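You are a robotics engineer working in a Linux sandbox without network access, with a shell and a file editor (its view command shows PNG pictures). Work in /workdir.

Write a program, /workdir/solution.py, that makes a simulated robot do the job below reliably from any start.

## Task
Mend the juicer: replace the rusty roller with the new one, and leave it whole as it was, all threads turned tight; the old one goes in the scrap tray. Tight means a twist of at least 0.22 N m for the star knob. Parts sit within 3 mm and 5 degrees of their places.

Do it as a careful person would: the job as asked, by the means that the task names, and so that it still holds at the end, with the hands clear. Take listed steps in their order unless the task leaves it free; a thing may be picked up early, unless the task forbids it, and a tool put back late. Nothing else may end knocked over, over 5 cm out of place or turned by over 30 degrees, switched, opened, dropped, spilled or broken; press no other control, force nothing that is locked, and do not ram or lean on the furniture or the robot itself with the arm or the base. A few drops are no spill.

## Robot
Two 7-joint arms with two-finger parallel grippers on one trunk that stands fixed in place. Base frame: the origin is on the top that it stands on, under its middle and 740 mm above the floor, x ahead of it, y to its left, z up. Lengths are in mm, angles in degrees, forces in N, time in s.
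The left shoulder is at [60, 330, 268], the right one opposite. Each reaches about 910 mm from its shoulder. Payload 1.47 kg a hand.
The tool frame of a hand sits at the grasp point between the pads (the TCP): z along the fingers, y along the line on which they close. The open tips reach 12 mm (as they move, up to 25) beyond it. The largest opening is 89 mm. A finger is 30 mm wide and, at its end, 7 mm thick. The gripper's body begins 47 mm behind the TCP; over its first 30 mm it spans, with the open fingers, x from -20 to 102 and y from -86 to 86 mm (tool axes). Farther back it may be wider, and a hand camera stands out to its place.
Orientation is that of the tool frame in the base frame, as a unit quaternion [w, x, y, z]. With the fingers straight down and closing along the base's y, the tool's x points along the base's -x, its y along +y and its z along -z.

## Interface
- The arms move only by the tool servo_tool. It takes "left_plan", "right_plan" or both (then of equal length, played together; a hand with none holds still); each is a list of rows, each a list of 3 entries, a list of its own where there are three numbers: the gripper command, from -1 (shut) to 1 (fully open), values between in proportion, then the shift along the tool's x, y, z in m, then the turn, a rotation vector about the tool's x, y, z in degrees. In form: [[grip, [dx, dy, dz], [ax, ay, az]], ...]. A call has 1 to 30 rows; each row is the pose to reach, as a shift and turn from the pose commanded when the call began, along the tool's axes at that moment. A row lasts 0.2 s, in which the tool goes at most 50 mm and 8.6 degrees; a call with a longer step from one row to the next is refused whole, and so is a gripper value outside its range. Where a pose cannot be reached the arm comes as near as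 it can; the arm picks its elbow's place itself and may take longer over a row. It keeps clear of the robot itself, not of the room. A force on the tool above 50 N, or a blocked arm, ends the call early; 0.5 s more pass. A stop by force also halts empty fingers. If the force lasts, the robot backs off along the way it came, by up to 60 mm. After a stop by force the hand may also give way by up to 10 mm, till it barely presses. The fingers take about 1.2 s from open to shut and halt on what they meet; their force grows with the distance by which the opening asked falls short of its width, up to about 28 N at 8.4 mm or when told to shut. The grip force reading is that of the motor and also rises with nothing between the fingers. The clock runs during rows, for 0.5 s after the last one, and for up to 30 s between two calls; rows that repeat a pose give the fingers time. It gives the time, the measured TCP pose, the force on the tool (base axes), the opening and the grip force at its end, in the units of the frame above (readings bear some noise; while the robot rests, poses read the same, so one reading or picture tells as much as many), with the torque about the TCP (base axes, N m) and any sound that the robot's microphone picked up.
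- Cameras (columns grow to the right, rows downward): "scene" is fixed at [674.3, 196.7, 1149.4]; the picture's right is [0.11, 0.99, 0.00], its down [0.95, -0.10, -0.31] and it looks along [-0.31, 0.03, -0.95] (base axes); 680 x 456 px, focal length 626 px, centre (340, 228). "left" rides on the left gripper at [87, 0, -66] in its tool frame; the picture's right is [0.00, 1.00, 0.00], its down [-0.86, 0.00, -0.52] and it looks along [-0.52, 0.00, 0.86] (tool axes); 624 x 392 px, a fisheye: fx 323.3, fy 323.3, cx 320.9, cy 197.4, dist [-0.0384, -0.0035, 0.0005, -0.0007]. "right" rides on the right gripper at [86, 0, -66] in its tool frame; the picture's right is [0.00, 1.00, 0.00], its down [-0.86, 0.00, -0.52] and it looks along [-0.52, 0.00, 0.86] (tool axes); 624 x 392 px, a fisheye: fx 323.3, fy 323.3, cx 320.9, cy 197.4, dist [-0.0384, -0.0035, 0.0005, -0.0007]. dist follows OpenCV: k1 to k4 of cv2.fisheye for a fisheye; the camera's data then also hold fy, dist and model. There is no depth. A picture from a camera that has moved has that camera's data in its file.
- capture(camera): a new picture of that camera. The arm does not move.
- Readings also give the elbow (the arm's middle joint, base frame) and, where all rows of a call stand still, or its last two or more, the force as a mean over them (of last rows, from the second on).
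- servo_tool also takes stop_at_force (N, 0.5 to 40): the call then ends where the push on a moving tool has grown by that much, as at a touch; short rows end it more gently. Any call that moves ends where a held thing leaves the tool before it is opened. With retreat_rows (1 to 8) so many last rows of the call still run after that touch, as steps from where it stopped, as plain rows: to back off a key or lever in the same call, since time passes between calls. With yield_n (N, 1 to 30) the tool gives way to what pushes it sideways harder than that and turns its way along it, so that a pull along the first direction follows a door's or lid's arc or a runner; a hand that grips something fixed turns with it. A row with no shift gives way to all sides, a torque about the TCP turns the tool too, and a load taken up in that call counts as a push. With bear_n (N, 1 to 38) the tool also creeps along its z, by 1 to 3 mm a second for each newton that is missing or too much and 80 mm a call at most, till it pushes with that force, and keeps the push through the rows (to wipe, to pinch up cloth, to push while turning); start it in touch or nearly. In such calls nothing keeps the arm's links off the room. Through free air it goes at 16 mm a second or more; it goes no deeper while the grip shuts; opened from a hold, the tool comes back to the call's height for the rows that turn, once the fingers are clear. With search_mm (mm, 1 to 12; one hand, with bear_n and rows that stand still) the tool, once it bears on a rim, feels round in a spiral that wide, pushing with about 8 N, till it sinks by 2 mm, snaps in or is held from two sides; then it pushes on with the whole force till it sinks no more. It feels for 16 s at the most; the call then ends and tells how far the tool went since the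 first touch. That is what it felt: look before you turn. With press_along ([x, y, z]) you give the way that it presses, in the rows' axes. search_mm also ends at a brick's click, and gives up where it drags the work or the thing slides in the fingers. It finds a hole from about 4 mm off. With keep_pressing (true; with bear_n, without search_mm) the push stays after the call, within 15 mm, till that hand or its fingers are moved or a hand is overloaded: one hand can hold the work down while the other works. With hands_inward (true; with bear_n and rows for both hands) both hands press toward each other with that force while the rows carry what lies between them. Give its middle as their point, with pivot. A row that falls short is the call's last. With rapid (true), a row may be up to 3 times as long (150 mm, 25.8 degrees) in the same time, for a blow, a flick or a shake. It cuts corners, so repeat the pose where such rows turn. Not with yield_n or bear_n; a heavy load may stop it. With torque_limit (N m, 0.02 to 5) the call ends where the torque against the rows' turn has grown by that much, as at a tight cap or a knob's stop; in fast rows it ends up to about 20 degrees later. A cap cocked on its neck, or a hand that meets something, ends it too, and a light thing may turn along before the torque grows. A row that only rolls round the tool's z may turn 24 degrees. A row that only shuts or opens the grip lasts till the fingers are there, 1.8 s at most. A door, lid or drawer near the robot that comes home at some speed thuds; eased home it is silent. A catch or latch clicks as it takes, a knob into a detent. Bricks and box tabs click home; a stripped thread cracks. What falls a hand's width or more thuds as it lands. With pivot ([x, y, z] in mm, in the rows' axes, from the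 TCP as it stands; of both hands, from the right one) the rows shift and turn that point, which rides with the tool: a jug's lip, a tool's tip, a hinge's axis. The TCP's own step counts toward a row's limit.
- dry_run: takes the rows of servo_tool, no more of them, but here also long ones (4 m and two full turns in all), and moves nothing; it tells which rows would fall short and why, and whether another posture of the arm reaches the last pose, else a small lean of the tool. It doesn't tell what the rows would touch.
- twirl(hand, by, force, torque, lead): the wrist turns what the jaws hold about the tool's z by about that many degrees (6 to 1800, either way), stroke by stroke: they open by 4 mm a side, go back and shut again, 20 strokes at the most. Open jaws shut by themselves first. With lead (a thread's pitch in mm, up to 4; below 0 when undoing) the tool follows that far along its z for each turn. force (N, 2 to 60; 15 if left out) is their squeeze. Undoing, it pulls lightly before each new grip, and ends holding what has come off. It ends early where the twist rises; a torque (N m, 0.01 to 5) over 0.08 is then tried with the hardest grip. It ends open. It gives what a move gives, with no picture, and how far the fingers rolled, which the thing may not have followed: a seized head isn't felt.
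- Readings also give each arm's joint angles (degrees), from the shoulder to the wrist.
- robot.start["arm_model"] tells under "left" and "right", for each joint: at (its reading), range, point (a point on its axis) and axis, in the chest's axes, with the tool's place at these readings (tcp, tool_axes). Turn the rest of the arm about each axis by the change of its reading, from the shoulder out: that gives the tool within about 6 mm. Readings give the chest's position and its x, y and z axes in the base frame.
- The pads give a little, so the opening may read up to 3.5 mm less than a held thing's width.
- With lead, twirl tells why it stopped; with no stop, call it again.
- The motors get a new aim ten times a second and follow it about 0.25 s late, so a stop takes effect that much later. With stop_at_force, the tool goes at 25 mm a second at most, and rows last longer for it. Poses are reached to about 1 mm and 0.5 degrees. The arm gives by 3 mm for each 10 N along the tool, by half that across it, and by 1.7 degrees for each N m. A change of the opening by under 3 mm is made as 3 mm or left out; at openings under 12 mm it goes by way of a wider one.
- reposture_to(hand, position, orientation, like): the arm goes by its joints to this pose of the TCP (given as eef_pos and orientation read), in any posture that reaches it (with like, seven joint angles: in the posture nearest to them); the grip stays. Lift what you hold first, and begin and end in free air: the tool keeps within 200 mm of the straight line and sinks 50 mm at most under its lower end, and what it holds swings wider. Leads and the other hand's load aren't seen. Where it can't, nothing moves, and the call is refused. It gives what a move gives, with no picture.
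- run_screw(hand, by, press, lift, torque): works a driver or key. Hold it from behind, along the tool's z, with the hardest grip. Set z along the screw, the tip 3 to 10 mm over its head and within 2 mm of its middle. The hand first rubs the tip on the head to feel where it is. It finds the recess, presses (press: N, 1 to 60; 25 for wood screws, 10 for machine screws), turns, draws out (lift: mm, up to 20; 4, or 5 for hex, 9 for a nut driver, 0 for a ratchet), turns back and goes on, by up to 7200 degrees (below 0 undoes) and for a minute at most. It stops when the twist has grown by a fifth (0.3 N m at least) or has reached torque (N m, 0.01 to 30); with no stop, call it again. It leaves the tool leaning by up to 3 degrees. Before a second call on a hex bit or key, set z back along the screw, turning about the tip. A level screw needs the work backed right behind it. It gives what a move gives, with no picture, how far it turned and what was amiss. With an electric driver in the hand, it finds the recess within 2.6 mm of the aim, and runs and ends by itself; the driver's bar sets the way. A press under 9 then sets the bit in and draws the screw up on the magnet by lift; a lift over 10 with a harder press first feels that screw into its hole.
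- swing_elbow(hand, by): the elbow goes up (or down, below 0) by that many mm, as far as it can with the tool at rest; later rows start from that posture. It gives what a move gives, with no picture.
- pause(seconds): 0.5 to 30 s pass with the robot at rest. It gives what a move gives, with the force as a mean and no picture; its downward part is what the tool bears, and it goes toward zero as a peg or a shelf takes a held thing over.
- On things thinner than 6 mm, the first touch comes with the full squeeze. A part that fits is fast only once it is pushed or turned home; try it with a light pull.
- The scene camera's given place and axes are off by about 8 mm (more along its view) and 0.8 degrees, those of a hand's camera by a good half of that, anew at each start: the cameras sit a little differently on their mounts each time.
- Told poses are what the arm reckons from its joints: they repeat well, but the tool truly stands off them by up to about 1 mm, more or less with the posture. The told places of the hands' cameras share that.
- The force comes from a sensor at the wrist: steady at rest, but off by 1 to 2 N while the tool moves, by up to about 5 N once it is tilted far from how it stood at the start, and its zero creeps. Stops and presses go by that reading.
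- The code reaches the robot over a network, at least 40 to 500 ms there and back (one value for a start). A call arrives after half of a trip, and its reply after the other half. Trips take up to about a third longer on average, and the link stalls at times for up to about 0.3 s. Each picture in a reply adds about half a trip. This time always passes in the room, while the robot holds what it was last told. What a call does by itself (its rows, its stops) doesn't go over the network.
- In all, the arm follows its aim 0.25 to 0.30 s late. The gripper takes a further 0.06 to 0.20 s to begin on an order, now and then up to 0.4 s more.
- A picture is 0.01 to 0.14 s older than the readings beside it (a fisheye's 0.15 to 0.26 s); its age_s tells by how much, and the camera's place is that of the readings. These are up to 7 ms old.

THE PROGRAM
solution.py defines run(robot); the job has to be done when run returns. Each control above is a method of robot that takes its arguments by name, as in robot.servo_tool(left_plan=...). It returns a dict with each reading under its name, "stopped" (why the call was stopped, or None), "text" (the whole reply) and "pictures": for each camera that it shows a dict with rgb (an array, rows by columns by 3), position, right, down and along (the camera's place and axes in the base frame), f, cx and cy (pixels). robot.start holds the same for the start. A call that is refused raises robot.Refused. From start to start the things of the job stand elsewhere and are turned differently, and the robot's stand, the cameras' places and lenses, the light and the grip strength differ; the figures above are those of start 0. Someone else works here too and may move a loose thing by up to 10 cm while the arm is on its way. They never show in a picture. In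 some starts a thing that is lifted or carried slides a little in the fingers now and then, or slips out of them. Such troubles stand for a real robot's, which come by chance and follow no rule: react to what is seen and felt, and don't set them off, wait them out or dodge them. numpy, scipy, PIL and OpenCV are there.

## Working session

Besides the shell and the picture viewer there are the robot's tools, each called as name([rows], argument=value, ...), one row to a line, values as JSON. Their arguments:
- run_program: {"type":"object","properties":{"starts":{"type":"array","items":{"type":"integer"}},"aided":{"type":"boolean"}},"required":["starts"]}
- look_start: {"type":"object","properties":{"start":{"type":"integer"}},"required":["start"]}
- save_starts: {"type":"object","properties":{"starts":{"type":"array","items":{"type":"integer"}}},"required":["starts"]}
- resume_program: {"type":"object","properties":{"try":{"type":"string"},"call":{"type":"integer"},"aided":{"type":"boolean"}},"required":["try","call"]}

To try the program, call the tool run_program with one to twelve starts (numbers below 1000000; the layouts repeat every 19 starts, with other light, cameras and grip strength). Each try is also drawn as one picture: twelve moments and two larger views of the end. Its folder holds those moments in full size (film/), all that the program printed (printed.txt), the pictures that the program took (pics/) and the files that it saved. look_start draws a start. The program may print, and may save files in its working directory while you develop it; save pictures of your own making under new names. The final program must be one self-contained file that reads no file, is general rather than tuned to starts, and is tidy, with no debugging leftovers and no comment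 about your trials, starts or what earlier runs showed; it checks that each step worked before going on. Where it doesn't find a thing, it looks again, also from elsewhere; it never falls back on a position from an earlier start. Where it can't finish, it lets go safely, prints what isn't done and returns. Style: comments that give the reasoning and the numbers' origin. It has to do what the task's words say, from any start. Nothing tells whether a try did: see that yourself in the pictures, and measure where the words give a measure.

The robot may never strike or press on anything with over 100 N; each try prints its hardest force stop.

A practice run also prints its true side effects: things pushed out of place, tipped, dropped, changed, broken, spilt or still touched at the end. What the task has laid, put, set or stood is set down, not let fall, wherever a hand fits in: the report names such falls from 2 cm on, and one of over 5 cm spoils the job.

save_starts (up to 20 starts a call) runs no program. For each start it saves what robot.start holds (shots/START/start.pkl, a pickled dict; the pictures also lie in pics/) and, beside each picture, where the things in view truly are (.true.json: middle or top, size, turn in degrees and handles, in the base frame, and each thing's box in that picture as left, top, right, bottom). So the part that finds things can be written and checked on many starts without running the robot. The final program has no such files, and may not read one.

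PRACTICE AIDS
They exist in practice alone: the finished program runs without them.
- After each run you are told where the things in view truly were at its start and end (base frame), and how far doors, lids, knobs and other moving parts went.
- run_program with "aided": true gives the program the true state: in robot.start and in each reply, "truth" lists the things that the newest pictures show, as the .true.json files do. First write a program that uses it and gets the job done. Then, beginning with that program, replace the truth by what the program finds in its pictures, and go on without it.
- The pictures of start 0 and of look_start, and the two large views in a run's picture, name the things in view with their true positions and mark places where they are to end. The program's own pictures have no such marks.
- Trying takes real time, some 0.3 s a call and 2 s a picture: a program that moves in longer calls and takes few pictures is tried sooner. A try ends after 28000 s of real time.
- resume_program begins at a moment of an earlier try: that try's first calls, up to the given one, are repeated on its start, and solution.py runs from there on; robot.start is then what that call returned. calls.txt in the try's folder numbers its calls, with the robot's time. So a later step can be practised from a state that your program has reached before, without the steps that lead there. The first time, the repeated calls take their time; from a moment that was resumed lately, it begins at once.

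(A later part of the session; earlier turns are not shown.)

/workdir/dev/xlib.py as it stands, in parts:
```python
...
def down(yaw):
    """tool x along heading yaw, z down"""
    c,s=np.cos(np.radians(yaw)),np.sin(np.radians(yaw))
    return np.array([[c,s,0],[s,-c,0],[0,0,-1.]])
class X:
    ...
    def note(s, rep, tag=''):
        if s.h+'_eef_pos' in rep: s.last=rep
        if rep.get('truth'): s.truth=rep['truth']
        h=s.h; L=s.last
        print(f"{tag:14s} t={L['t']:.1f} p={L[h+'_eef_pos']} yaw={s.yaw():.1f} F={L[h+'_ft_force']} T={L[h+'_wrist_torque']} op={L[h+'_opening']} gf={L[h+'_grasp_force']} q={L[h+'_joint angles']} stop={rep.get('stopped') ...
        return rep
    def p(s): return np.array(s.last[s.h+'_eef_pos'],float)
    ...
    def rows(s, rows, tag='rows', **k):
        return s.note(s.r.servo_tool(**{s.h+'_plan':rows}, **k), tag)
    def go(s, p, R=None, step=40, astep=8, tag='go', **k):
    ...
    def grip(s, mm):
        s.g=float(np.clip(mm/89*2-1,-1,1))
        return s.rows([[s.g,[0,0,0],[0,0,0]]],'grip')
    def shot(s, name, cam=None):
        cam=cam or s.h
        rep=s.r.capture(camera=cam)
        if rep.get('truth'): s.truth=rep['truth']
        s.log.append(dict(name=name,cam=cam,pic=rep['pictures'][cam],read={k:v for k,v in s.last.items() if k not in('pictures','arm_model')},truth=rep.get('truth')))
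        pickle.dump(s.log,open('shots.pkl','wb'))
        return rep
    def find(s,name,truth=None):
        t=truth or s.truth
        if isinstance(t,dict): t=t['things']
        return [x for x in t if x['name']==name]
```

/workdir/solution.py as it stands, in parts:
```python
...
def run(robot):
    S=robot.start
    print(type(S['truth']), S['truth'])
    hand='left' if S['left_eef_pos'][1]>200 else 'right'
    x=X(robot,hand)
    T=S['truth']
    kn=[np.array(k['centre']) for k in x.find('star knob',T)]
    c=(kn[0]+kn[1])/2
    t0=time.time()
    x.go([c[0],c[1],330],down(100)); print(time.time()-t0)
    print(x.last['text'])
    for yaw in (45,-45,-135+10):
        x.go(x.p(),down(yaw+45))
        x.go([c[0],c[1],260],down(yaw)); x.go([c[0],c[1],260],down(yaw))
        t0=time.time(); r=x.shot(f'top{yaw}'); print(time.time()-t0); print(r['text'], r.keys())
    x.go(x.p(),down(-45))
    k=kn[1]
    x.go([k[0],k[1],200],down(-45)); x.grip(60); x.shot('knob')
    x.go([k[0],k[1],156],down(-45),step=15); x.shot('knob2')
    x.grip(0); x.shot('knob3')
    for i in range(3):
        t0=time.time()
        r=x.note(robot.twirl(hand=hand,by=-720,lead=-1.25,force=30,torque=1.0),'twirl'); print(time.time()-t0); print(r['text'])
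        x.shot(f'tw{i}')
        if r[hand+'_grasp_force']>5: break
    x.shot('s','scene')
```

```bash
cd /workdir; ls -R runs/002_start4 | head -60; cut -c1-330 runs/002_start4/printed.txt | grep -v -E '^(left_|right_|chest)' | head -80; cat runs/002_start4/calls.txt | cut -c1-200
```

```text
runs/002_start4:
calls.txt
film
film.png
pics
printed.txt
shots.pkl
solution.py

runs/002_start4/film:
00_0s.png
01_6s.png
02_14s.png
03_14s.png
04_21s.png
05_26s.png
06_82s.png
07_148s.png
08_209s.png
09_209s.png
10_210s.png
11_210s.png

runs/002_start4/pics:
000_left.json
000_left.png
000_right.json
000_right.png
000_scene.json
000_scene.png
006_right.json
006_right.png
010_right.json
010_right.png
015_right.json
015_right.png
020_right.json
020_right.png
022_right.json
022_right.png
025_right.json
025_right.png
028_right.json
028_right.png
031_right.json
031_right.png
034_right.json
034_right.png
035_scene.json
035_scene.png
<class 'list'> [{'name': 'roller', 'centre': [285.0, -318.0, 82.0], 'size': [44.0, 44.0, 124.0], 'yaw': -45.0, 'tilt': 0, 'foot_top_z': [20.0, 144.0]}, {'name': 'roller', 'centre': [478.0, -310.0, 62.0], 'size': [44.0, 44.0, 124.0], 'yaw': -65.0, 'tilt': 0, 'foot_top_z': [0.0, 124.0]}, {'name': 'roller', 'centre': [330.0, -306.0
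go             t=2.7 p=[334.1, -350.3, 338.2] yaw=114.3 F=[-0.1, -0.2, -0.1] T=[0.03, -0.01, 0.0] op=88.9 gf=0.1 q=[-106.5, -83.4, 36.5, 126.0, 46.6, 125.5, 175.4] stop=None pics=[]
2.022366523742676
t: 2.7
right hand out of reach, approached as far as the arm can: row 10 (row 10: the arm would meet the other arm; short by 17.0 mm and 7.0 degrees)
right joints allow a turn about the tool's z of: [0.0, -360.0]
go             t=3.7 p=[334.2, -350.3, 338.1] yaw=114.4 F=[-0.1, -0.2, 0.0] T=[0.02, 0.0, 0.0] op=88.9 gf=0.1 q=[-106.4, -83.3, 36.6, 126.0, 46.6, 125.4, 175.4] stop=None pics=[]
go             t=4.7 p=[334.2, -350.3, 338.1] yaw=114.4 F=[0.1, 0.0, -0.2] T=[-0.02, 0.02, 0.0] op=88.9 gf=0.1 q=[-106.4, -83.3, 36.6, 126.0, 46.6, 125.4, 175.4] stop=None pics=[]
go             t=5.7 p=[334.2, -350.3, 338.1] yaw=114.4 F=[0.0, -0.1, -0.1] T=[0.01, 0.0, -0.01] op=88.9 gf=0.1 q=[-106.4, -83.3, 36.6, 126.0, 46.6, 125.4, 175.4] stop=None pics=[]
1.0742237567901611
taken dict_keys(['stopped', 'text', 'taken', 'truth', 'pictures'])
go             t=7.1 p=[334.2, -350.3, 338.1] yaw=114.4 F=[-0.1, 0.1, -0.1] T=[-0.02, -0.01, 0.0] op=88.9 gf=0.1 q=[-106.4, -83.3, 36.6, 126.0, 46.6, 125.4, 175.4] stop=None pics=[]
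go             t=8.0 p=[334.2, -350.3, 338.1] yaw=114.4 F=[-0.1, -0.1, -0.2] T=[0.01, -0.01, -0.01] op=88.9 gf=0.1 q=[-106.4, -83.3, 36.6, 126.0, 46.6, 125.4, 175.4] stop=None pics=[]
go             t=9.1 p=[334.2, -350.3, 338.1] yaw=114.4 F=[0.0, -0.2, -0.1] T=[0.02, 0.01, 0.01] op=88.9 gf=0.0 q=[-106.4, -83.3, 36.6, 126.0, 46.6, 125.4, 175.4] stop=None pics=[]
0.7607033252716064
taken dict_keys(['stopped', 'text', 'taken', 'truth', 'pictures'])
go             t=14.5 p=[334.3, -350.7, 337.9] yaw=-79.8 F=[-0.2, -0.1, 0.2] T=[0.01, -0.03, 0.0] op=88.9 gf=0.0 q=[-62.5, -53.4, 34.0, 130.9, 26.6, 96.7, 42.5] stop=None pics=[]
go             t=16.5 p=[310.8, -325.6, 259.5] yaw=-125.2 F=[0.1, 0.1, -0.1] T=[-0.01, 0.04, 0.01] op=88.9 gf=0.1 q=[-68.3, -72.7, 41.6, 145.5, 39.7, 98.9, 79.3] stop=None pics=[]
go             t=17.5 p=[311.0, -325.5, 260.6] yaw=-125.1 F=[-0.2, -0.1, 0.0] T=[0.02, -0.02, 0.0] op=88.9 gf=0.0 q=[-68.5, -72.1, 41.4, 145.2, 39.6, 99.1, 79.1] stop=None pics=[]
0.7353975772857666
taken dict_keys(['stopped', 'text', 'taken', 'truth', 'pictures'])
go             t=20.8 p=[311.5, -325.5, 260.6] yaw=-44.6 F=[0.0, -0.1, 0.2] T=[0.02, 0.0, -0.01] op=88.9 gf=0.0 q=[-47.3, -57.9, 32.8, 147.5, 27.9, 86.4, 14.2] stop=None pics=[]
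go             t=22.2 p=[369.5, -385.0, 200.2] yaw=-45.2 F=[0.0, -0.1, -0.1] T=[0.0, 0.0, -0.01] op=88.9 gf=0.0 q=[-57.5, -39.7, 42.0, 147.4, 27.6, 67.1, 10.8] stop=None pics=[]
grip           t=23.8 p=[369.5, -385.0, 200.3] yaw=-45.2 F=[0.1, 0.2, -0.1] T=[-0.03, 0.02, -0.01] op=60.1 gf=0.0 q=[-57.4, -39.9, 41.9, 147.5, 27.7, 66.9, 10.8] stop=None pics=[]
go             t=25.6 p=[369.9, -385.1, 156.0] yaw=-45.2 F=[-0.1, 0.1, -0.1] T=[-0.02, -0.01, 0.0] op=60.1 gf=0.2 q=[-58.3, -36.1, 46.8, 152.1, 30.1, 58.3, 10.6] stop=None pics=[]
grip           t=27.8 p=[370.2, -384.7, 156.1] yaw=-45.0 F=[-0.3, 2.0, 1.9] T=[-0.08, 0.07, 0.09] op=34.1 gf=27.4 q=[-58.2, -36.2, 46.7, 152.2, 30.2, 58.2, 10.5] stop=None pics=[]
twirl          t=81.8 p=[370.3, -384.6, 159.3] yaw=135.0 F=[0.0, 0.0, -0.1] T=[-0.01, 0.0, 0.0] op=50.4 gf=0.0 q=[28.9, -32.6, -37.8, 153.0, -24.1, 55.6, -125.3] stop=None pics=[]
50.8531289100647
t: 81.8
fingers rolled: -720.0
strokes: 5
twirl          t=147.6 p=[370.0, -384.2, 161.5] yaw=135.4 F=[0.0, 0.1, -0.1] T=[-0.01, 0.02, 0.0] op=50.4 gf=0.0 q=[32.6, -34.5, -41.3, 152.5, -26.2, 57.2, -124.0] stop=None pics=[]
58.18809199333191
t: 147.6
fingers rolled: -720.0
strokes: 5
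twirl          t=208.9 p=[370.3, -385.3, 170.4] yaw=136.0 F=[-0.1, 0.4, -0.2] T=[-0.03, 0.0, -0.02] op=34.1 gf=27.7 q=[30.9, -35.1, -39.9, 151.8, -24.3, 58.2, -126.2] stop=it has come off its thread and is still held pics=[]
51.100188970565796
t: 208.9
fingers rolled: -720.0
strokes: 5
stopped: it has come off its thread and is still held
1 2.7 s servo_tool
2 3.7 s servo_tool
3 4.7 s servo_tool
4 5.7 s servo_tool
5 5.9 s capture
6 7.1 s servo_tool
7 8.0 s servo_tool
8 9.1 s servo_tool
9 9.4 s capture
10 14.5 s servo_tool
11 16.5 s servo_tool
12 17.5 s servo_tool
13 17.7 s capture
14 20.8 s servo_tool
15 22.2 s servo_tool
16 23.8 s servo_tool
17 24.1 s capture
18 25.6 s servo_tool
19 26.0 s capture
20 27.8 s servo_tool
21 28.1 s capture
22 81.8 s twirl
23 82.0 s capture
24 147.6 s twirl
25 147.8 s capture
26 208.9 s twirl
27 209.2 s capture
28 209.5 s capture
```

View /workdir/runs/002_start4/film.png

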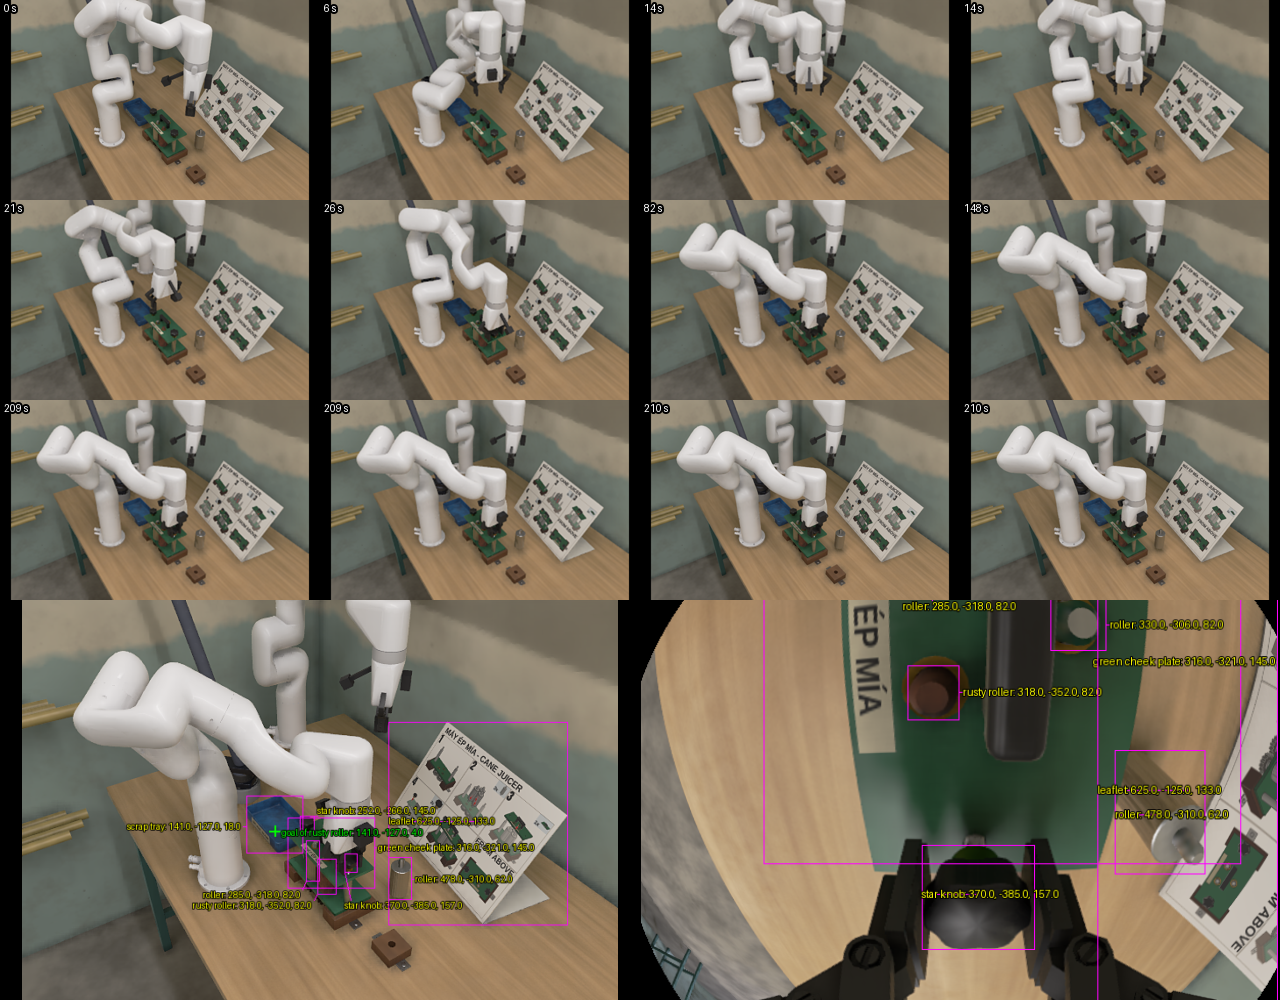

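```bash
cd /workdir; cat > tmp/sheet.py <<'E'
import sys,pickle,numpy as np,cv2
f=sys.argv[1]; out=sys.argv[2]; cols=int(sys.argv[3]); k=float(sys.argv[4]); sel=sys.argv[5:]
L=pickle.load(open(f,'rb'))
ims=[]
for i,e in enumerate(L):
    if sel and str(i) not in sel: continue
    im=e['pic']['rgb'][:,:,::-1].copy()
    im=cv2.resize(im,(int(624*k),int(392*k)),interpolation=cv2.INTER_CUBIC)
    cv2.putText(im,f"{i} {e['name']}",(10,24),0,0.7,(0,255,255),2); ims.append(im)
while len(ims)%cols: ims.append(np.zeros_like(ims[0]))
cv2.imwrite(out,np.vstack([np.hstack(ims[i:i+cols]) for i in range(0,len(ims),cols)]))
E
python3 tmp/sheet.py runs/002_start4/shots.pkl tmp/a.png 2 1.5 2 3 4 5 6 8
```

```text
(no output)
```

View /workdir/tmp/a.png

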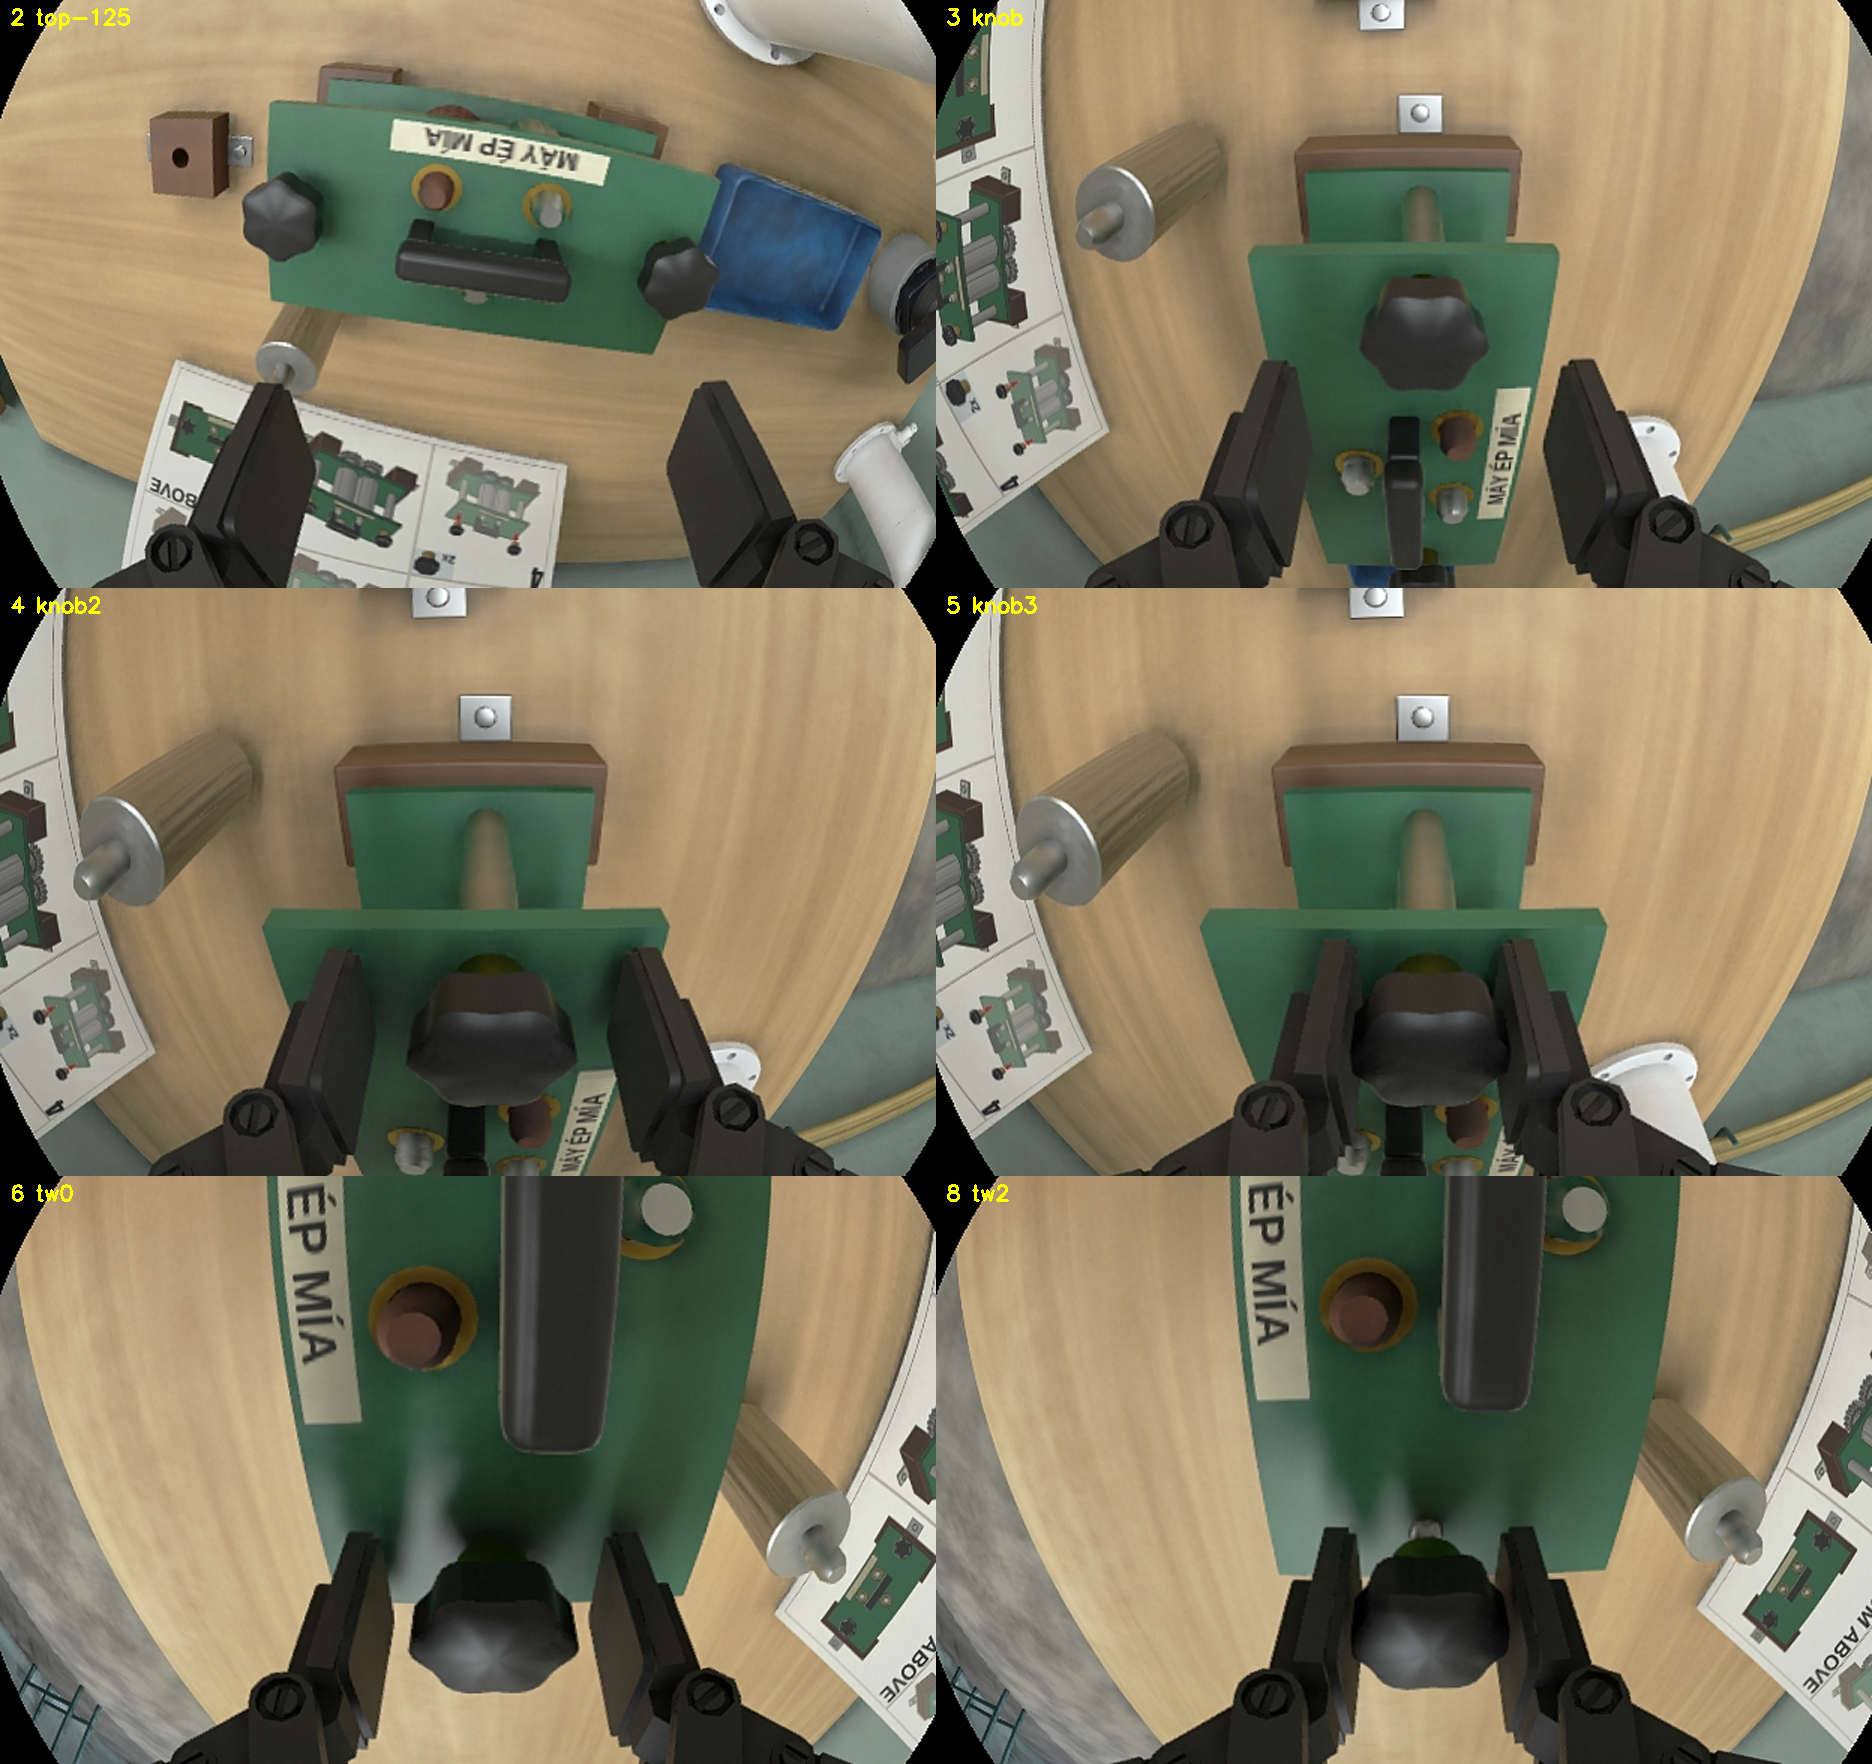

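```bash
cd /workdir; cat > dev/e2.py <<'E'
def run(robot):
    S=robot.start
    hand='right'
    x=X(robot,hand); x.g=-1
    c=np.array([311,-325.5,0]); u=np.array([.7071,-.7071,0]); v=np.array([.7071,.7071,0])
    J=lambda a,b,z: c+a*u+b*v+np.array([0,0,z])
    x.note(S)
    x.go(x.p()+[0,0,40],step=10); x.shot('knob up'); r=x.note(robot.pause(seconds=1)); print(r['right_mean force'])
    x.go(x.p(),down(45)); x.go(x.p(),down(-45))
    x.go(J(120,-110,220),down(-45)); x.go(J(120,-110,45),down(-45)); x.shot('knob low')
    x.go(J(120,-110,20),down(-45),step=3,stop_at_force=4); x.shot('knob down')
    x.grip(60); x.go(J(120,-110,100)); x.shot('knob left'); print(x.find('star knob'))
    x.go(J(120,-110,220)); 
    x.go(J(84,0,200),down(-45)); x.shot('stud');x.go(J(84,0,165),down(-45)); x.shot('stud2'); x.go(J(84,0,220),down(-45))
    # second knob, own strokes
    x.go(J(-84,0,220),down(-45)); x.go(J(-84,0,220),down(-135)); x.grip(46)
    x.go(J(-84,0,156),down(-135),step=15); x.go(J(-84,0,156),down(-135),step=15)
    P=1.25; z=156
    for i in range(14):
        x.grip(0)
        n=10; rows=[[-1,[0,0,-P*18*k/360/1000],[0,0,-18*k]] for k in range(1,n+1)]
        r=x.rows(rows+[rows[-1]]*3,'turn'); print(r.get('right_mean force'))
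        r=x.rows([[-1,[0,0,-.002],[0,0,0]]]*4,'pull'); print(r.get('right_mean force'))
        if abs(r['right_ft_force'][2])<2 and i>3:
            break
        x.rows([[-1,[0,0,.002],[0,0,0]]]*2,'back')
        x.grip(46); z+=P/2
        x.go(J(-84,0,z),down(-45)); x.go(J(-84,0,z),down(-135))
        if i%2==1: x.shot(f'k{i}'); print(x.find('star knob'))
    x.shot('off')
E
cat dev/xlib.py dev/e2.py > solution.py
```

```text
(no output)
```

resume_program(try="002_start4", call=26, aided=true)

```text
start 4: the program ran to its end; ended at 396 s after 95 calls; force stops 0; side effects: cane knob is still touched; picture: runs/003_start4/film.png
truly, at the start (base frame, mm): roller middle [285.0, -318.0, 82.0], turned -45.0 degrees; roller middle [478.0, -310.0, 62.0], turned -65.0 degrees; roller middle [330.0, -306.0, 82.0], turned -45.0 degrees; green cheek plate middle [316.0, -321.0, 145.0], turned -45.0 degrees; star knob middle [252.0, -266.0, 145.0], turned -45.0 degrees; star knob middle [370.0, -385.0, 145.0], turned -45.0 degrees; rusty roller middle [318.0, -352.0, 82.0], turned -45.0 degrees; cane scrap top [141.0, -127.0, 4.0], turned -45.0 degrees; leaflet middle [625.0, -125.0, 133.0], turned -54.0 degrees; scrap tray middle [141.0, -127.0, 18.0], turned -45.0 degrees
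truly, at the end (base frame, mm): roller middle [285.0, -318.0, 82.0], turned -45.0 degrees; roller middle [478.0, -310.0, 62.0], turned -65.0 degrees; roller middle [330.0, -306.0, 82.0], turned -45.0 degrees; green cheek plate middle [316.0, -321.0, 145.0], turned -45.0 degrees; star knob middle [252.0, -266.0, 151.0], turned -43.0 degrees; star knob middle [319.0, -488.0, 14.0], turned 136.0 degrees; rusty roller middle [318.0, -352.0, 82.0], turned -45.0 degrees; cane scrap top [141.0, -127.0, 4.0], turned -45.0 degrees; scrap tray middle [141.0, -127.0, 18.0], turned -45.0 degrees; leaflet middle [625.0, -125.0, 133.0], turned -54.0 degrees
9.6 p=[251.2, -266.7, 161.1] yaw=-45.9 F=[0.1, 0.2, 0.0] T=[-0.02, 0.03, -0.01] op=45.5 gf=0.2 q=[2.5, -59.9, 16.1, 170.3, 14.7, 69.2, 51.3] stop=None pics=[]
go             t=372.8 p=[251.7, -266.8, 160.8] yaw=-135.1 F=[-0.1, 0.0, -0.1] T=[0.01, 0.01, 0.0] op=45.5 gf=0.1 q=[-17.8, -67.7, 34.1, 168.7, 32.3, 77.0, 123.8] stop=None pics=[]
[{'name': 'star knob', 'centre': [252.0, -266.0, 150.0], 'size': [34.0, 34.0, 28.0], 'yaw': -44.0, 'tilt': 0, 'foot_top_z': [136.0, 164.0]}, {'name': 'star knob', 'centre': [319.0, -488.0, 14.0], 'size': [34.0, 34.0, 28.0], 'yaw': 136.0, 'tilt': 0, 'foot_top_z': [0.0, 28.0]}]
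grip           t=374.6 p=[251.4, -266.4, 160.9] yaw=-135.0 F=[-0.3, 0.3, 0.1] T=[0.04, 0.03, 0.01] op=34.1 gf=28.0 q=[-17.7, -67.7, 34.1, 168.7, 32.3, 77.1, 123.7] stop=None pics=[]
turn           t=378.0 p=[252.1, -265.7, 161.7] yaw=45.3 F=[-0.2, 0.3, 0.3] T=[-0.04, 0.0, 0.03] op=34.1 gf=27.8 q=[23.7, -57.8, -5.2, 170.3, -4.8, 67.6, -22.5] stop=None pics=[]
[-0.1, 0.39, 0.35]
pull           t=379.7 p=[252.0, -265.7, 161.7] yaw=45.3 F=[2.4, 0.8, -4.8] T=[0.0, -0.04, 0.02] op=34.1 gf=28.4 q=[23.7, -57.8, -5.2, 170.3, -4.8, 67.6, -22.5] stop=None pics=[]
[2.47, 0.86, -4.65]
back           t=380.9 p=[252.1, -265.7, 161.7] yaw=45.3 F=[-0.1, -0.1, -0.1] T=[-0.01, 0.01, 0.02] op=34.1 gf=27.6 q=[23.7, -57.8, -5.2, 170.3, -4.8, 67.6, -22.5] stop=None pics=[]
grip           t=382.2 p=[252.0, -265.7, 161.6] yaw=45.3 F=[-0.1, 0.1, -0.1] T=[-0.02, 0.0, -0.01] op=45.5 gf=0.1 q=[23.7, -57.8, -5.2, 170.3, -4.8, 67.5, -22.5] stop=None pics=[]
go             t=385.4 p=[250.9, -266.9, 161.3] yaw=-45.2 F=[-0.1, 0.0, -0.1] T=[0.02, 0.0, 0.0] op=45.5 gf=0.1 q=[2.7, -60.4, 15.8, 170.5, 14.6, 69.2, 50.7] stop=None pics=[]
go             t=388.6 p=[252.5, -265.9, 161.6] yaw=-135.1 F=[0.0, 0.1, 0.2] T=[0.0, 0.01, 0.0] op=45.5 gf=0.0 q=[-18.2, -66.9, 34.0, 168.2, 32.2, 77.2, 123.6] stop=None pics=[]
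grip           t=390.2 p=[252.3, -265.6, 161.8] yaw=-135.0 F=[-1.5, 1.2, 0.6] T=[0.01, -0.03, 0.0] op=34.1 gf=28.1 q=[-18.1, -66.8, 33.9, 168.2, 32.2, 77.2, 123.5] stop=None pics=[]
turn           t=393.7 p=[251.3, -266.3, 162.6] yaw=45.5 F=[-4.2, -4.5, 3.0] T=[-0.15, 0.05, -0.04] op=34.1 gf=28.0 q=[23.7, -57.7, -5.0, 170.1, -4.9, 68.0, -22.5] stop=None pics=[]
[-4.77, -3.85, 2.6]
pull           t=395.3 p=[251.3, -266.3, 162.6] yaw=45.5 F=[-1.6, -3.7, -1.7] T=[-0.12, 0.0, -0.03] op=34.1 gf=28.1 q=[23.7, -57.7, -5.0, 170.1, -4.9, 68.0, -22.6] stop=None pics=[]
[-1.83, -3.55, -1.96]
```

```bash
cd /workdir; cut -c1-230 runs/003_start4/printed.txt | sed 's/pics=.*//' | head -75; python3 tmp/sheet.py runs/003_start4/shots.pkl tmp/a.png 2 1.5 0 1 2 3 4 5
```

```text
               t=208.9 p=[370.2, -385.3, 170.2] yaw=136.0 F=[-0.1, 0.4, -0.2] T=[-0.03, 0.0, -0.02] op=34.1 gf=28.1 q=[30.9, -35.1, -39.9, 151.8, -24.3, 58.2, -126.2] stop=it has come off its thread and is still held 
go             t=210.7 p=[370.3, -385.2, 210.3] yaw=136.0 F=[0.0, 0.4, -0.6] T=[-0.05, 0.0, 0.0] op=34.1 gf=28.1 q=[30.7, -38.2, -36.6, 147.2, -22.6, 66.0, -126.2] stop=None 
               t=213.0 p=[370.3, -385.2, 210.1] yaw=136.0 F=[0.0, 0.3, -0.5] T=[-0.05, 0.01, 0.0] op=34.1 gf=28.1 q=[30.7, -38.2, -36.6, 147.2, -22.6, 66.0, -126.1] stop=None 
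[0.01, 0.39, -0.55]
go             t=216.2 p=[370.7, -385.3, 210.8] yaw=45.0 F=[0.0, 0.3, -0.2] T=[-0.05, 0.0, 0.0] op=34.1 gf=28.0 q=[10.5, -31.7, -18.7, 147.5, -10.7, 63.0, -45.7] stop=None 
go             t=219.4 p=[370.3, -385.5, 209.8] yaw=-45.3 F=[-0.2, 0.4, -0.2] T=[-0.05, -0.02, -0.01] op=34.1 gf=28.1 q=[-8.1, -29.7, -1.9, 147.6, -1.1, 62.2, 36.1] stop=None 
go             t=220.9 p=[318.3, -487.8, 221.2] yaw=-44.8 F=[-0.2, 0.4, -0.1] T=[-0.05, -0.02, 0.0] op=34.1 gf=27.9 q=[-14.4, -34.3, -14.7, 147.9, -9.4, 66.0, 22.0] stop=None 
go             t=222.7 p=[318.8, -488.3, 44.3] yaw=-45.2 F=[0.0, 0.3, -0.2] T=[-0.03, 0.0, 0.01] op=34.1 gf=28.5 q=[-12.7, -9.0, -20.3, 162.6, -7.1, 26.2, 18.8] stop=None 
go             t=225.7 p=[318.4, -488.5, 26.9] yaw=-45.2 F=[0.2, 0.3, 0.3] T=[-0.05, 0.01, 0.0] op=34.1 gf=27.8 q=[-11.8, -4.7, -20.8, 162.9, -4.6, 21.6, 16.9] stop=stopped in row 9 (right hand): the force on the tool changed by a
grip           t=227.7 p=[318.5, -487.6, 27.0] yaw=-45.2 F=[-0.1, 0.5, 0.0] T=[-0.08, -0.01, 0.01] op=59.6 gf=0.1 q=[-11.8, -4.8, -20.7, 163.0, -4.7, 21.6, 17.1] stop=None 
go             t=228.9 p=[316.7, -488.6, 100.3] yaw=-45.1 F=[-0.1, 0.2, -0.2] T=[-0.03, 0.0, -0.01] op=59.6 gf=0.0 q=[-14.6, -21.3, -18.4, 160.5, -10.3, 40.2, 21.2] stop=None 
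[{'name': 'star knob', 'centre': [252.0, -266.0, 145.0], 'size': [34.0, 34.0, 28.0], 'yaw': -45.0, 'tilt': 0, 'foot_top_z': [131.0, 159.0]}, {'name': 'star knob', 'centre': [319.0, -488.0, 14.0], 'size': [34.0, 34.0, 28.0], 'yaw':
go             t=230.8 p=[317.9, -487.7, 219.7] yaw=-45.2 F=[-0.2, 0.2, -0.1] T=[-0.01, 0.0, 0.0] op=59.6 gf=0.1 q=[-15.0, -34.4, -14.5, 148.2, -9.0, 65.5, 21.9] stop=None 
go             t=232.3 p=[370.2, -384.3, 200.1] yaw=-44.7 F=[-0.2, 0.1, 0.2] T=[-0.01, -0.03, 0.0] op=59.6 gf=0.0 q=[-7.1, -29.1, -2.6, 148.8, -1.5, 60.3, 36.1] stop=None 
go             t=233.8 p=[370.7, -385.7, 165.5] yaw=-45.2 F=[-0.6, 0.1, 0.0] T=[-0.03, -0.05, -0.01] op=59.6 gf=0.0 q=[-7.3, -26.1, -2.9, 152.7, -1.3, 53.4, 36.1] stop=None 
go             t=235.4 p=[370.4, -384.5, 220.1] yaw=-44.9 F=[-0.1, 0.2, 0.4] T=[-0.05, 0.0, 0.0] op=59.6 gf=0.1 q=[-7.3, -30.7, -2.5, 146.6, -1.3, 63.7, 36.0] stop=None 
go             t=237.2 p=[251.1, -266.8, 219.1] yaw=-45.1 F=[0.2, -0.1, 0.0] T=[0.02, 0.03, 0.0] op=59.6 gf=0.0 q=[3.3, -60.9, 11.7, 161.4, 10.2, 79.1, 52.2] stop=None 
go             t=240.4 p=[252.3, -265.6, 220.6] yaw=-134.7 F=[0.0, 0.1, 0.2] T=[-0.02, 0.0, 0.0] op=59.6 gf=0.0 q=[-21.4, -67.8, 28.8, 159.3, 26.3, 86.4, 123.1] stop=None 
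grip           t=241.8 p=[252.3, -265.7, 220.4] yaw=-134.6 F=[-0.2, 0.3, 0.0] T=[-0.04, -0.02, -0.01] op=45.5 gf=0.0 q=[-21.4, -67.8, 28.7, 159.3, 26.3, 86.4, 123.0] stop=None 
go             t=243.6 p=[251.6, -265.7, 156.5] yaw=-135.1 F=[-0.2, 0.2, 0.0] T=[-0.03, -0.02, -0.01] op=45.5 gf=0.0 q=[-18.1, -67.6, 35.4, 169.0, 33.3, 76.6, 123.6] stop=None 
go             t=244.7 p=[251.4, -266.1, 155.6] yaw=-135.2 F=[0.0, 0.2, 0.2] T=[-0.03, 0.0, 0.0] op=45.5 gf=0.0 q=[-18.2, -67.4, 35.0, 169.2, 33.4, 76.5, 123.3] stop=None 
grip           t=246.3 p=[251.5, -266.1, 155.8] yaw=-135.2 F=[0.3, 0.5, 0.2] T=[-0.09, 0.0, -0.08] op=34.1 gf=28.1 q=[-18.2, -67.4, 35.0, 169.2, 33.4, 76.5, 123.3] stop=None 
turn           t=249.7 p=[251.6, -265.9, 156.3] yaw=45.0 F=[0.1, 0.3, -0.1] T=[-0.13, 0.14, -0.03] op=34.1 gf=27.9 q=[22.6, -57.8, -4.4, 171.2, -3.9, 66.4, -23.2] stop=None 
[-1.34, 0.94, 0.26]
pull           t=251.3 p=[251.6, -265.9, 156.3] yaw=44.9 F=[3.1, 0.4, -6.5] T=[-0.05, 0.18, -0.03] op=34.1 gf=28.5 q=[22.5, -57.8, -4.4, 171.3, -3.9, 66.4, -23.2] stop=None 
[1.64, 1.37, -5.17]
back           t=252.4 p=[251.6, -265.9, 156.3] yaw=44.9 F=[0.9, -1.2, 0.0] T=[0.2, 0.21, -0.03] op=34.1 gf=27.8 q=[22.5, -57.8, -4.4, 171.3, -3.9, 66.4, -23.2] stop=None 
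grip           t=253.8 p=[251.7, -265.9, 156.3] yaw=44.9 F=[-0.1, 0.1, 0.3] T=[-0.01, 0.01, 0.0] op=45.5 gf=0.1 q=[22.5, -57.8, -4.5, 171.3, -3.9, 66.4, -23.3] stop=None 
go             t=257.0 p=[251.3, -266.2, 157.3] yaw=-45.0 F=[-0.1, 0.0, 0.1] T=[0.0, 0.01, 0.0] op=45.5 gf=0.1 q=[2.1, -59.5, 17.0, 170.6, 15.4, 68.5, 50.3] stop=None 
go             t=260.2 p=[251.6, -265.9, 156.3] yaw=-135.0 F=[0.0, 0.2, 0.0] T=[-0.02, 0.02, 0.0] op=45.5 gf=0.0 q=[-17.8, -67.4, 35.2, 169.1, 33.1, 76.5, 123.7] stop=None 
grip           t=261.8 p=[251.7, -266.0, 156.4] yaw=-134.9 F=[0.6, -0.6, 0.4] T=[-0.04, -0.01, -0.01] op=34.1 gf=27.6 q=[-17.8, -67.3, 35.1, 169.1, 33.0, 76.4, 123.6] stop=None 
turn           t=265.3 p=[251.7, -265.7, 156.9] yaw=45.0 F=[1.3, 0.5, 0.0] T=[-0.18, 0.2, 0.0] op=34.1 gf=27.8 q=[22.9, -57.8, -4.5, 171.2, -4.2, 66.5, -22.8] stop=None 
[-0.25, 0.28, 0.55]
pull           t=266.9 p=[251.7, -265.7, 156.9] yaw=45.0 F=[2.4, 1.8, -5.2] T=[-0.2, -0.03, 0.03] op=34.1 gf=27.5 q=[22.9, -57.8, -4.5, 171.1, -4.2, 66.5, -22.8] stop=None 
[2.49, 0.99, -4.73]
back           t=268.1 p=[251.7, -265.7, 156.9] yaw=44.9 F=[-2.1, -0.1, 0.0] T=[0.13, -0.13, -0.02] op=34.1 gf=28.2 q=[22.9, -57.8, -4.5, 171.1, -4.2, 66.5, -22.8] stop=None 
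grip           t=269.5 p=[251.7, -265.7, 156.9] yaw=44.9 F=[-0.1, 0.2, 0.0] T=[-0.04, 0.0, -0.01] op=45.5 gf=0.1 q=[22.8, -57.7, -4.5, 171.1, -4.2, 66.5, -22.8] stop=None 
go             t=272.7 p=[251.6, -266.1, 157.0] yaw=-45.0 F=[0.0, 0.3, 0.1] T=[-0.04, 0.01, -0.01] op=45.5 gf=0.1 q=[2.4, -59.4, 16.5, 170.7, 15.1, 68.4, 50.2] stop=None 
go             t=275.9 p=[251.5, -266.4, 157.5] yaw=-134.8 F=[-0.1, 0.2, 0.2] T=[-0.04, 0.0, 0.0] op=45.5 gf=0.1 q=[-18.4, -67.7, 35.2, 168.9, 33.2, 76.9, 122.9] stop=None 
[{'name': 'star knob', 'centre': [252.0, -266.0, 146.0], 'size': [34.0, 34.0, 28.0], 'yaw': -45.0, 'tilt': 0, 'foot_top_z': [132.0, 160.0]}, {'name': 'star knob', 'centre': [319.0, -488.0, 14.0], 'size': [34.0, 34.0, 28.0], 'yaw':
grip           t=277.9 p=[251.3, -266.3, 157.4] yaw=-134.9 F=[-1.1, 0.9, 0.7] T=[-0.01, 0.01, 0.0] op=34.1 gf=28.2 q=[-18.3, -67.7, 35.2, 169.0, 33.2, 76.9, 123.0] stop=None 
turn           t=281.3 p=[252.0, -265.9, 157.8] yaw=45.4 F=[0.4, 6.0, 0.1] T=[-0.03, -0.23, 0.03] op=34.1 gf=27.7 q=[22.7, -58.1, -4.5, 171.2, -4.0, 66.5, -23.6] stop=None 
[1.48, 5.63, 0.14]
pull           t=282.9 p=[252.0, -265.9, 157.8] yaw=45.5 F=[4.5, 6.9, -3.9] T=[-0.12, -0.11, 0.04] op=34.1 gf=27.7 q=[22.7, -57.8, -4.5, 171.0, -4.0, 66.6, -23.6] stop=None 
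[4.14, 6.29, -3.83]
back           t=284.1 p=[252.0, -265.9, 157.8] yaw=45.4 F=[0.7, 4.7, -0.1] T=[0.02, -0.3, -0.03] op=34.1 gf=28.0 q=[22.7, -57.7, -4.5, 171.0, -3.9, 66.6, -23.6] stop=None 
grip           t=286.4 p=[251.9, -265.9, 157.7] yaw=45.8 F=[-0.1, 0.2, -0.1] T=[-0.03, 0.01, -0.01] op=45.5 gf=0.1 q=[22.7, -58.0, -4.6, 171.1, -4.0, 66.6, -24.0] stop=None 
go             t=289.6 p=[251.1, -266.6, 158.1] yaw=-45.9 F=[-0.1, 0.0, 0.2] T=[0.01, 0.0, -0.01] op=45.5 gf=0.0 q=[1.7, -59.7, 16.9, 170.5, 15.6, 68.8, 50.6] stop=None 
go             t=292.8 p=[251.5, -266.9, 157.6] yaw=-135.0 F=[0.0, 0.4, 0.0] T=[-0.05, 0.02, 0.0] op=45.5 gf=0.1 q=[-18.4, -67.2, 35.1, 168.7, 32.8, 76.9, 123.4] stop=None 
grip           t=294.4 p=[251.2, -266.5, 157.8] yaw=-134.9 F=[-1.8, 1.9, 0.6] T=[0.01, 0.04, 0.0] op=34.1 gf=28.4 q=[-18.3, -67.1, 35.0, 168.7, 32.8, 76.9, 123.3] stop=None 
turn           t=297.8 p=[251.9, -265.5, 158.3] yaw=45.4 F=[1.3, 4.9, -0.3] T=[0.04, -0.09, 0.0] op=34.1 gf=27.4 q=[23.0, -57.5, -4.7, 170.8, -4.2, 66.7, -23.2] stop=None 
[0.83, 4.85, 0.02]
pull           t=299.4 p=[251.9, -265.5, 158.3] yaw=45.5 F=[4.1, 5.5, -5.0] T=[-0.08, -0.26, -0.03] op=34.1 gf=28.4 q=[23.0, -57.5, -4.7, 170.8, -4.2, 66.7, -23.3] stop=None 
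[4.05, 5.36, -4.96]
back           t=300.7 p=[251.9, -265.5, 158.3] yaw=45.5 F=[2.9, 4.8, -0.1] T=[-0.02, -0.18, 0.0] op=34.1 gf=27.7 q=[23.0, -57.5, -4.7, 170.8, -4.2, 66.7, -23.3] stop=None 
grip           t=302.5 p=[251.9, -265.5, 158.2] yaw=45.6 F=[-0.2, 0.4, 0.0] T=[-0.05, -0.01, -0.01] op=45.5 gf=0.1 q=[23.0, -57.5, -4.6, 170.8, -4.2, 66.7, -23.5] stop=None 
go             t=305.8 p=[251.3, -267.2, 158.8] yaw=-45.5 F=[-0.2, 0.2, 0.1] T=[-0.02, -0.03, -0.01] op=45.5 gf=0.0 q=[1.9, -59.2, 16.6, 170.2, 15.0, 68.9, 50.5] stop=None 
go             t=309.0 p=[251.7, -266.1, 158.6] yaw=-134.8 F=[-0.2, 0.3, 0.0] T=[-0.04, -0.02, -0.01] op=45.5 gf=0.0 q=[-17.9, -67.5, 34.8, 168.7, 32.7, 76.8, 123.5] stop=None 
[{'name': 'star knob', 'centre': [252.0, -266.0, 147.0], 'size': [34.0, 34.0, 28.0], 'yaw': -44.0, 'tilt': 0, 'foot_top_z': [133.0, 161.0]}, {'name': 'star knob', 'centre': [319.0, -488.0, 14.0], 'size': [34.0, 34.0, 28.0], 'yaw':
grip           t=311.0 p=[251.7, -266.1, 158.6] yaw=-134.7 F=[0.2, -0.2, 0.2] T=[-0.01, 0.0, -0.01] op=34.1 gf=28.3 q=[-17.9, -67.4, 34.7, 168.7, 32.6, 76.8, 123.4] stop=None 
turn           t=314.4 p=[251.6, -266.0, 159.3] yaw=45.2 F=[0.0, 0.2, 0.2] T=[-0.01, 0.02, 0.0] op=34.1 gf=28.3 q=[23.2, -57.8, -4.8, 170.7, -4.4, 67.1, -22.8] stop=None 
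[0.0, 0.61, 0.32]
pull           t=316.0 p=[251.6, -266.0, 159.3] yaw=45.0 F=[2.3, 1.1, -4.5] T=[-0.02, -0.06, 0.01] op=34.1 gf=28.0 q=[23.2, -57.9, -4.8, 170.7, -4.4, 67.1, -22.8] stop=None 
[2.46, 1.13, -4.57]
back           t=317.2 p=[251.6, -266.0, 159.3] yaw=45.0 F=[0.0, 0.1, -0.2] T=[-0.03, 0.0, 0.01] op=34.1 gf=28.2 q=[23.2, -57.8, -4.8, 170.7, -4.4, 67.1, -22.8] stop=None 
grip           t=318.4 p=[251.6, -266.0, 159.2] yaw=45.0 F=[-0.1, 0.2, -0.2] T=[-0.03, 0.01, 0.0] op=45.5 gf=0.0 q=[23.2, -57.8, -4.8, 170.7, -4.4, 67.1, -22.8] stop=None 
go             t=321.6 p=[251.5, -265.6, 158.4] yaw=-45.0 F=[-0.1, 0.3, 0.1] T=[-0.05, -0.01, 0.0] op=45.5 gf=0.1 q=[2.5, -59.5, 16.2, 170.5, 15.1, 68.6, 50.3] stop=None 
go             t=324.8 p=[251.8, -266.4, 159.5] yaw=-134.8 F=[-0.2, 0.3, 0.1] T=[-0.05, -0.02, -0.02] op=45.5 gf=0.1 q=[-17.7, -67.8, 34.6, 168.9, 32.5, 76.8, 123.6] stop=None 
grip           t=326.3 p=[251.6, -266.1, 159.6] yaw=-134.7 F=[-1.3, 1.4, 0.8] T=[0.0, 0.06, 0.0] op=34.1 gf=27.9 q=[-17.6, -67.7, 34.5, 168.8, 32.5, 76.9, 123.5] stop=None 
turn           t=329.8 p=[251.9, -265.9, 160.5] yaw=45.3 F=[-1.6, 4.8, 1.4] T=[-0.09, -0.04, 0.02] op=34.1 gf=28.3 q=[23.5, -57.6, -5.3, 170.4, -4.6, 67.3, -22.9] stop=None 
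[-1.61, 4.75, 1.31]
pull           t=331.4 p=[251.9, -265.9, 160.5] yaw=45.4 F=[1.2, 5.4, -3.5] T=[-0.05, -0.1, -0.02] op=34.1 gf=28.2 q=[23.5, -57.6, -5.3, 170.4, -4.6, 67.3, -22.9] stop=None 
[1.24, 5.32, -3.49]
back           t=332.6 p=[251.9, -265.9, 160.5] yaw=45.4 F=[-1.4, 4.4, 1.2] T=[-0.05, -0.06, -0.01] op=34.1 gf=27.9 q=[23.5, -57.6, -5.3, 170.4, -4.6, 67.3, -22.9] stop=None 
grip           t=334.4 p=[251.9, -265.9, 160.3] yaw=45.6 F=[-0.2, 0.3, 0.0] T=[-0.05, -0.01, -0.01] op=45.5 gf=0.1 q=[23.5, -57.6, -5.2, 170.4, -4.6, 67.3, -23.1] stop=None 
```

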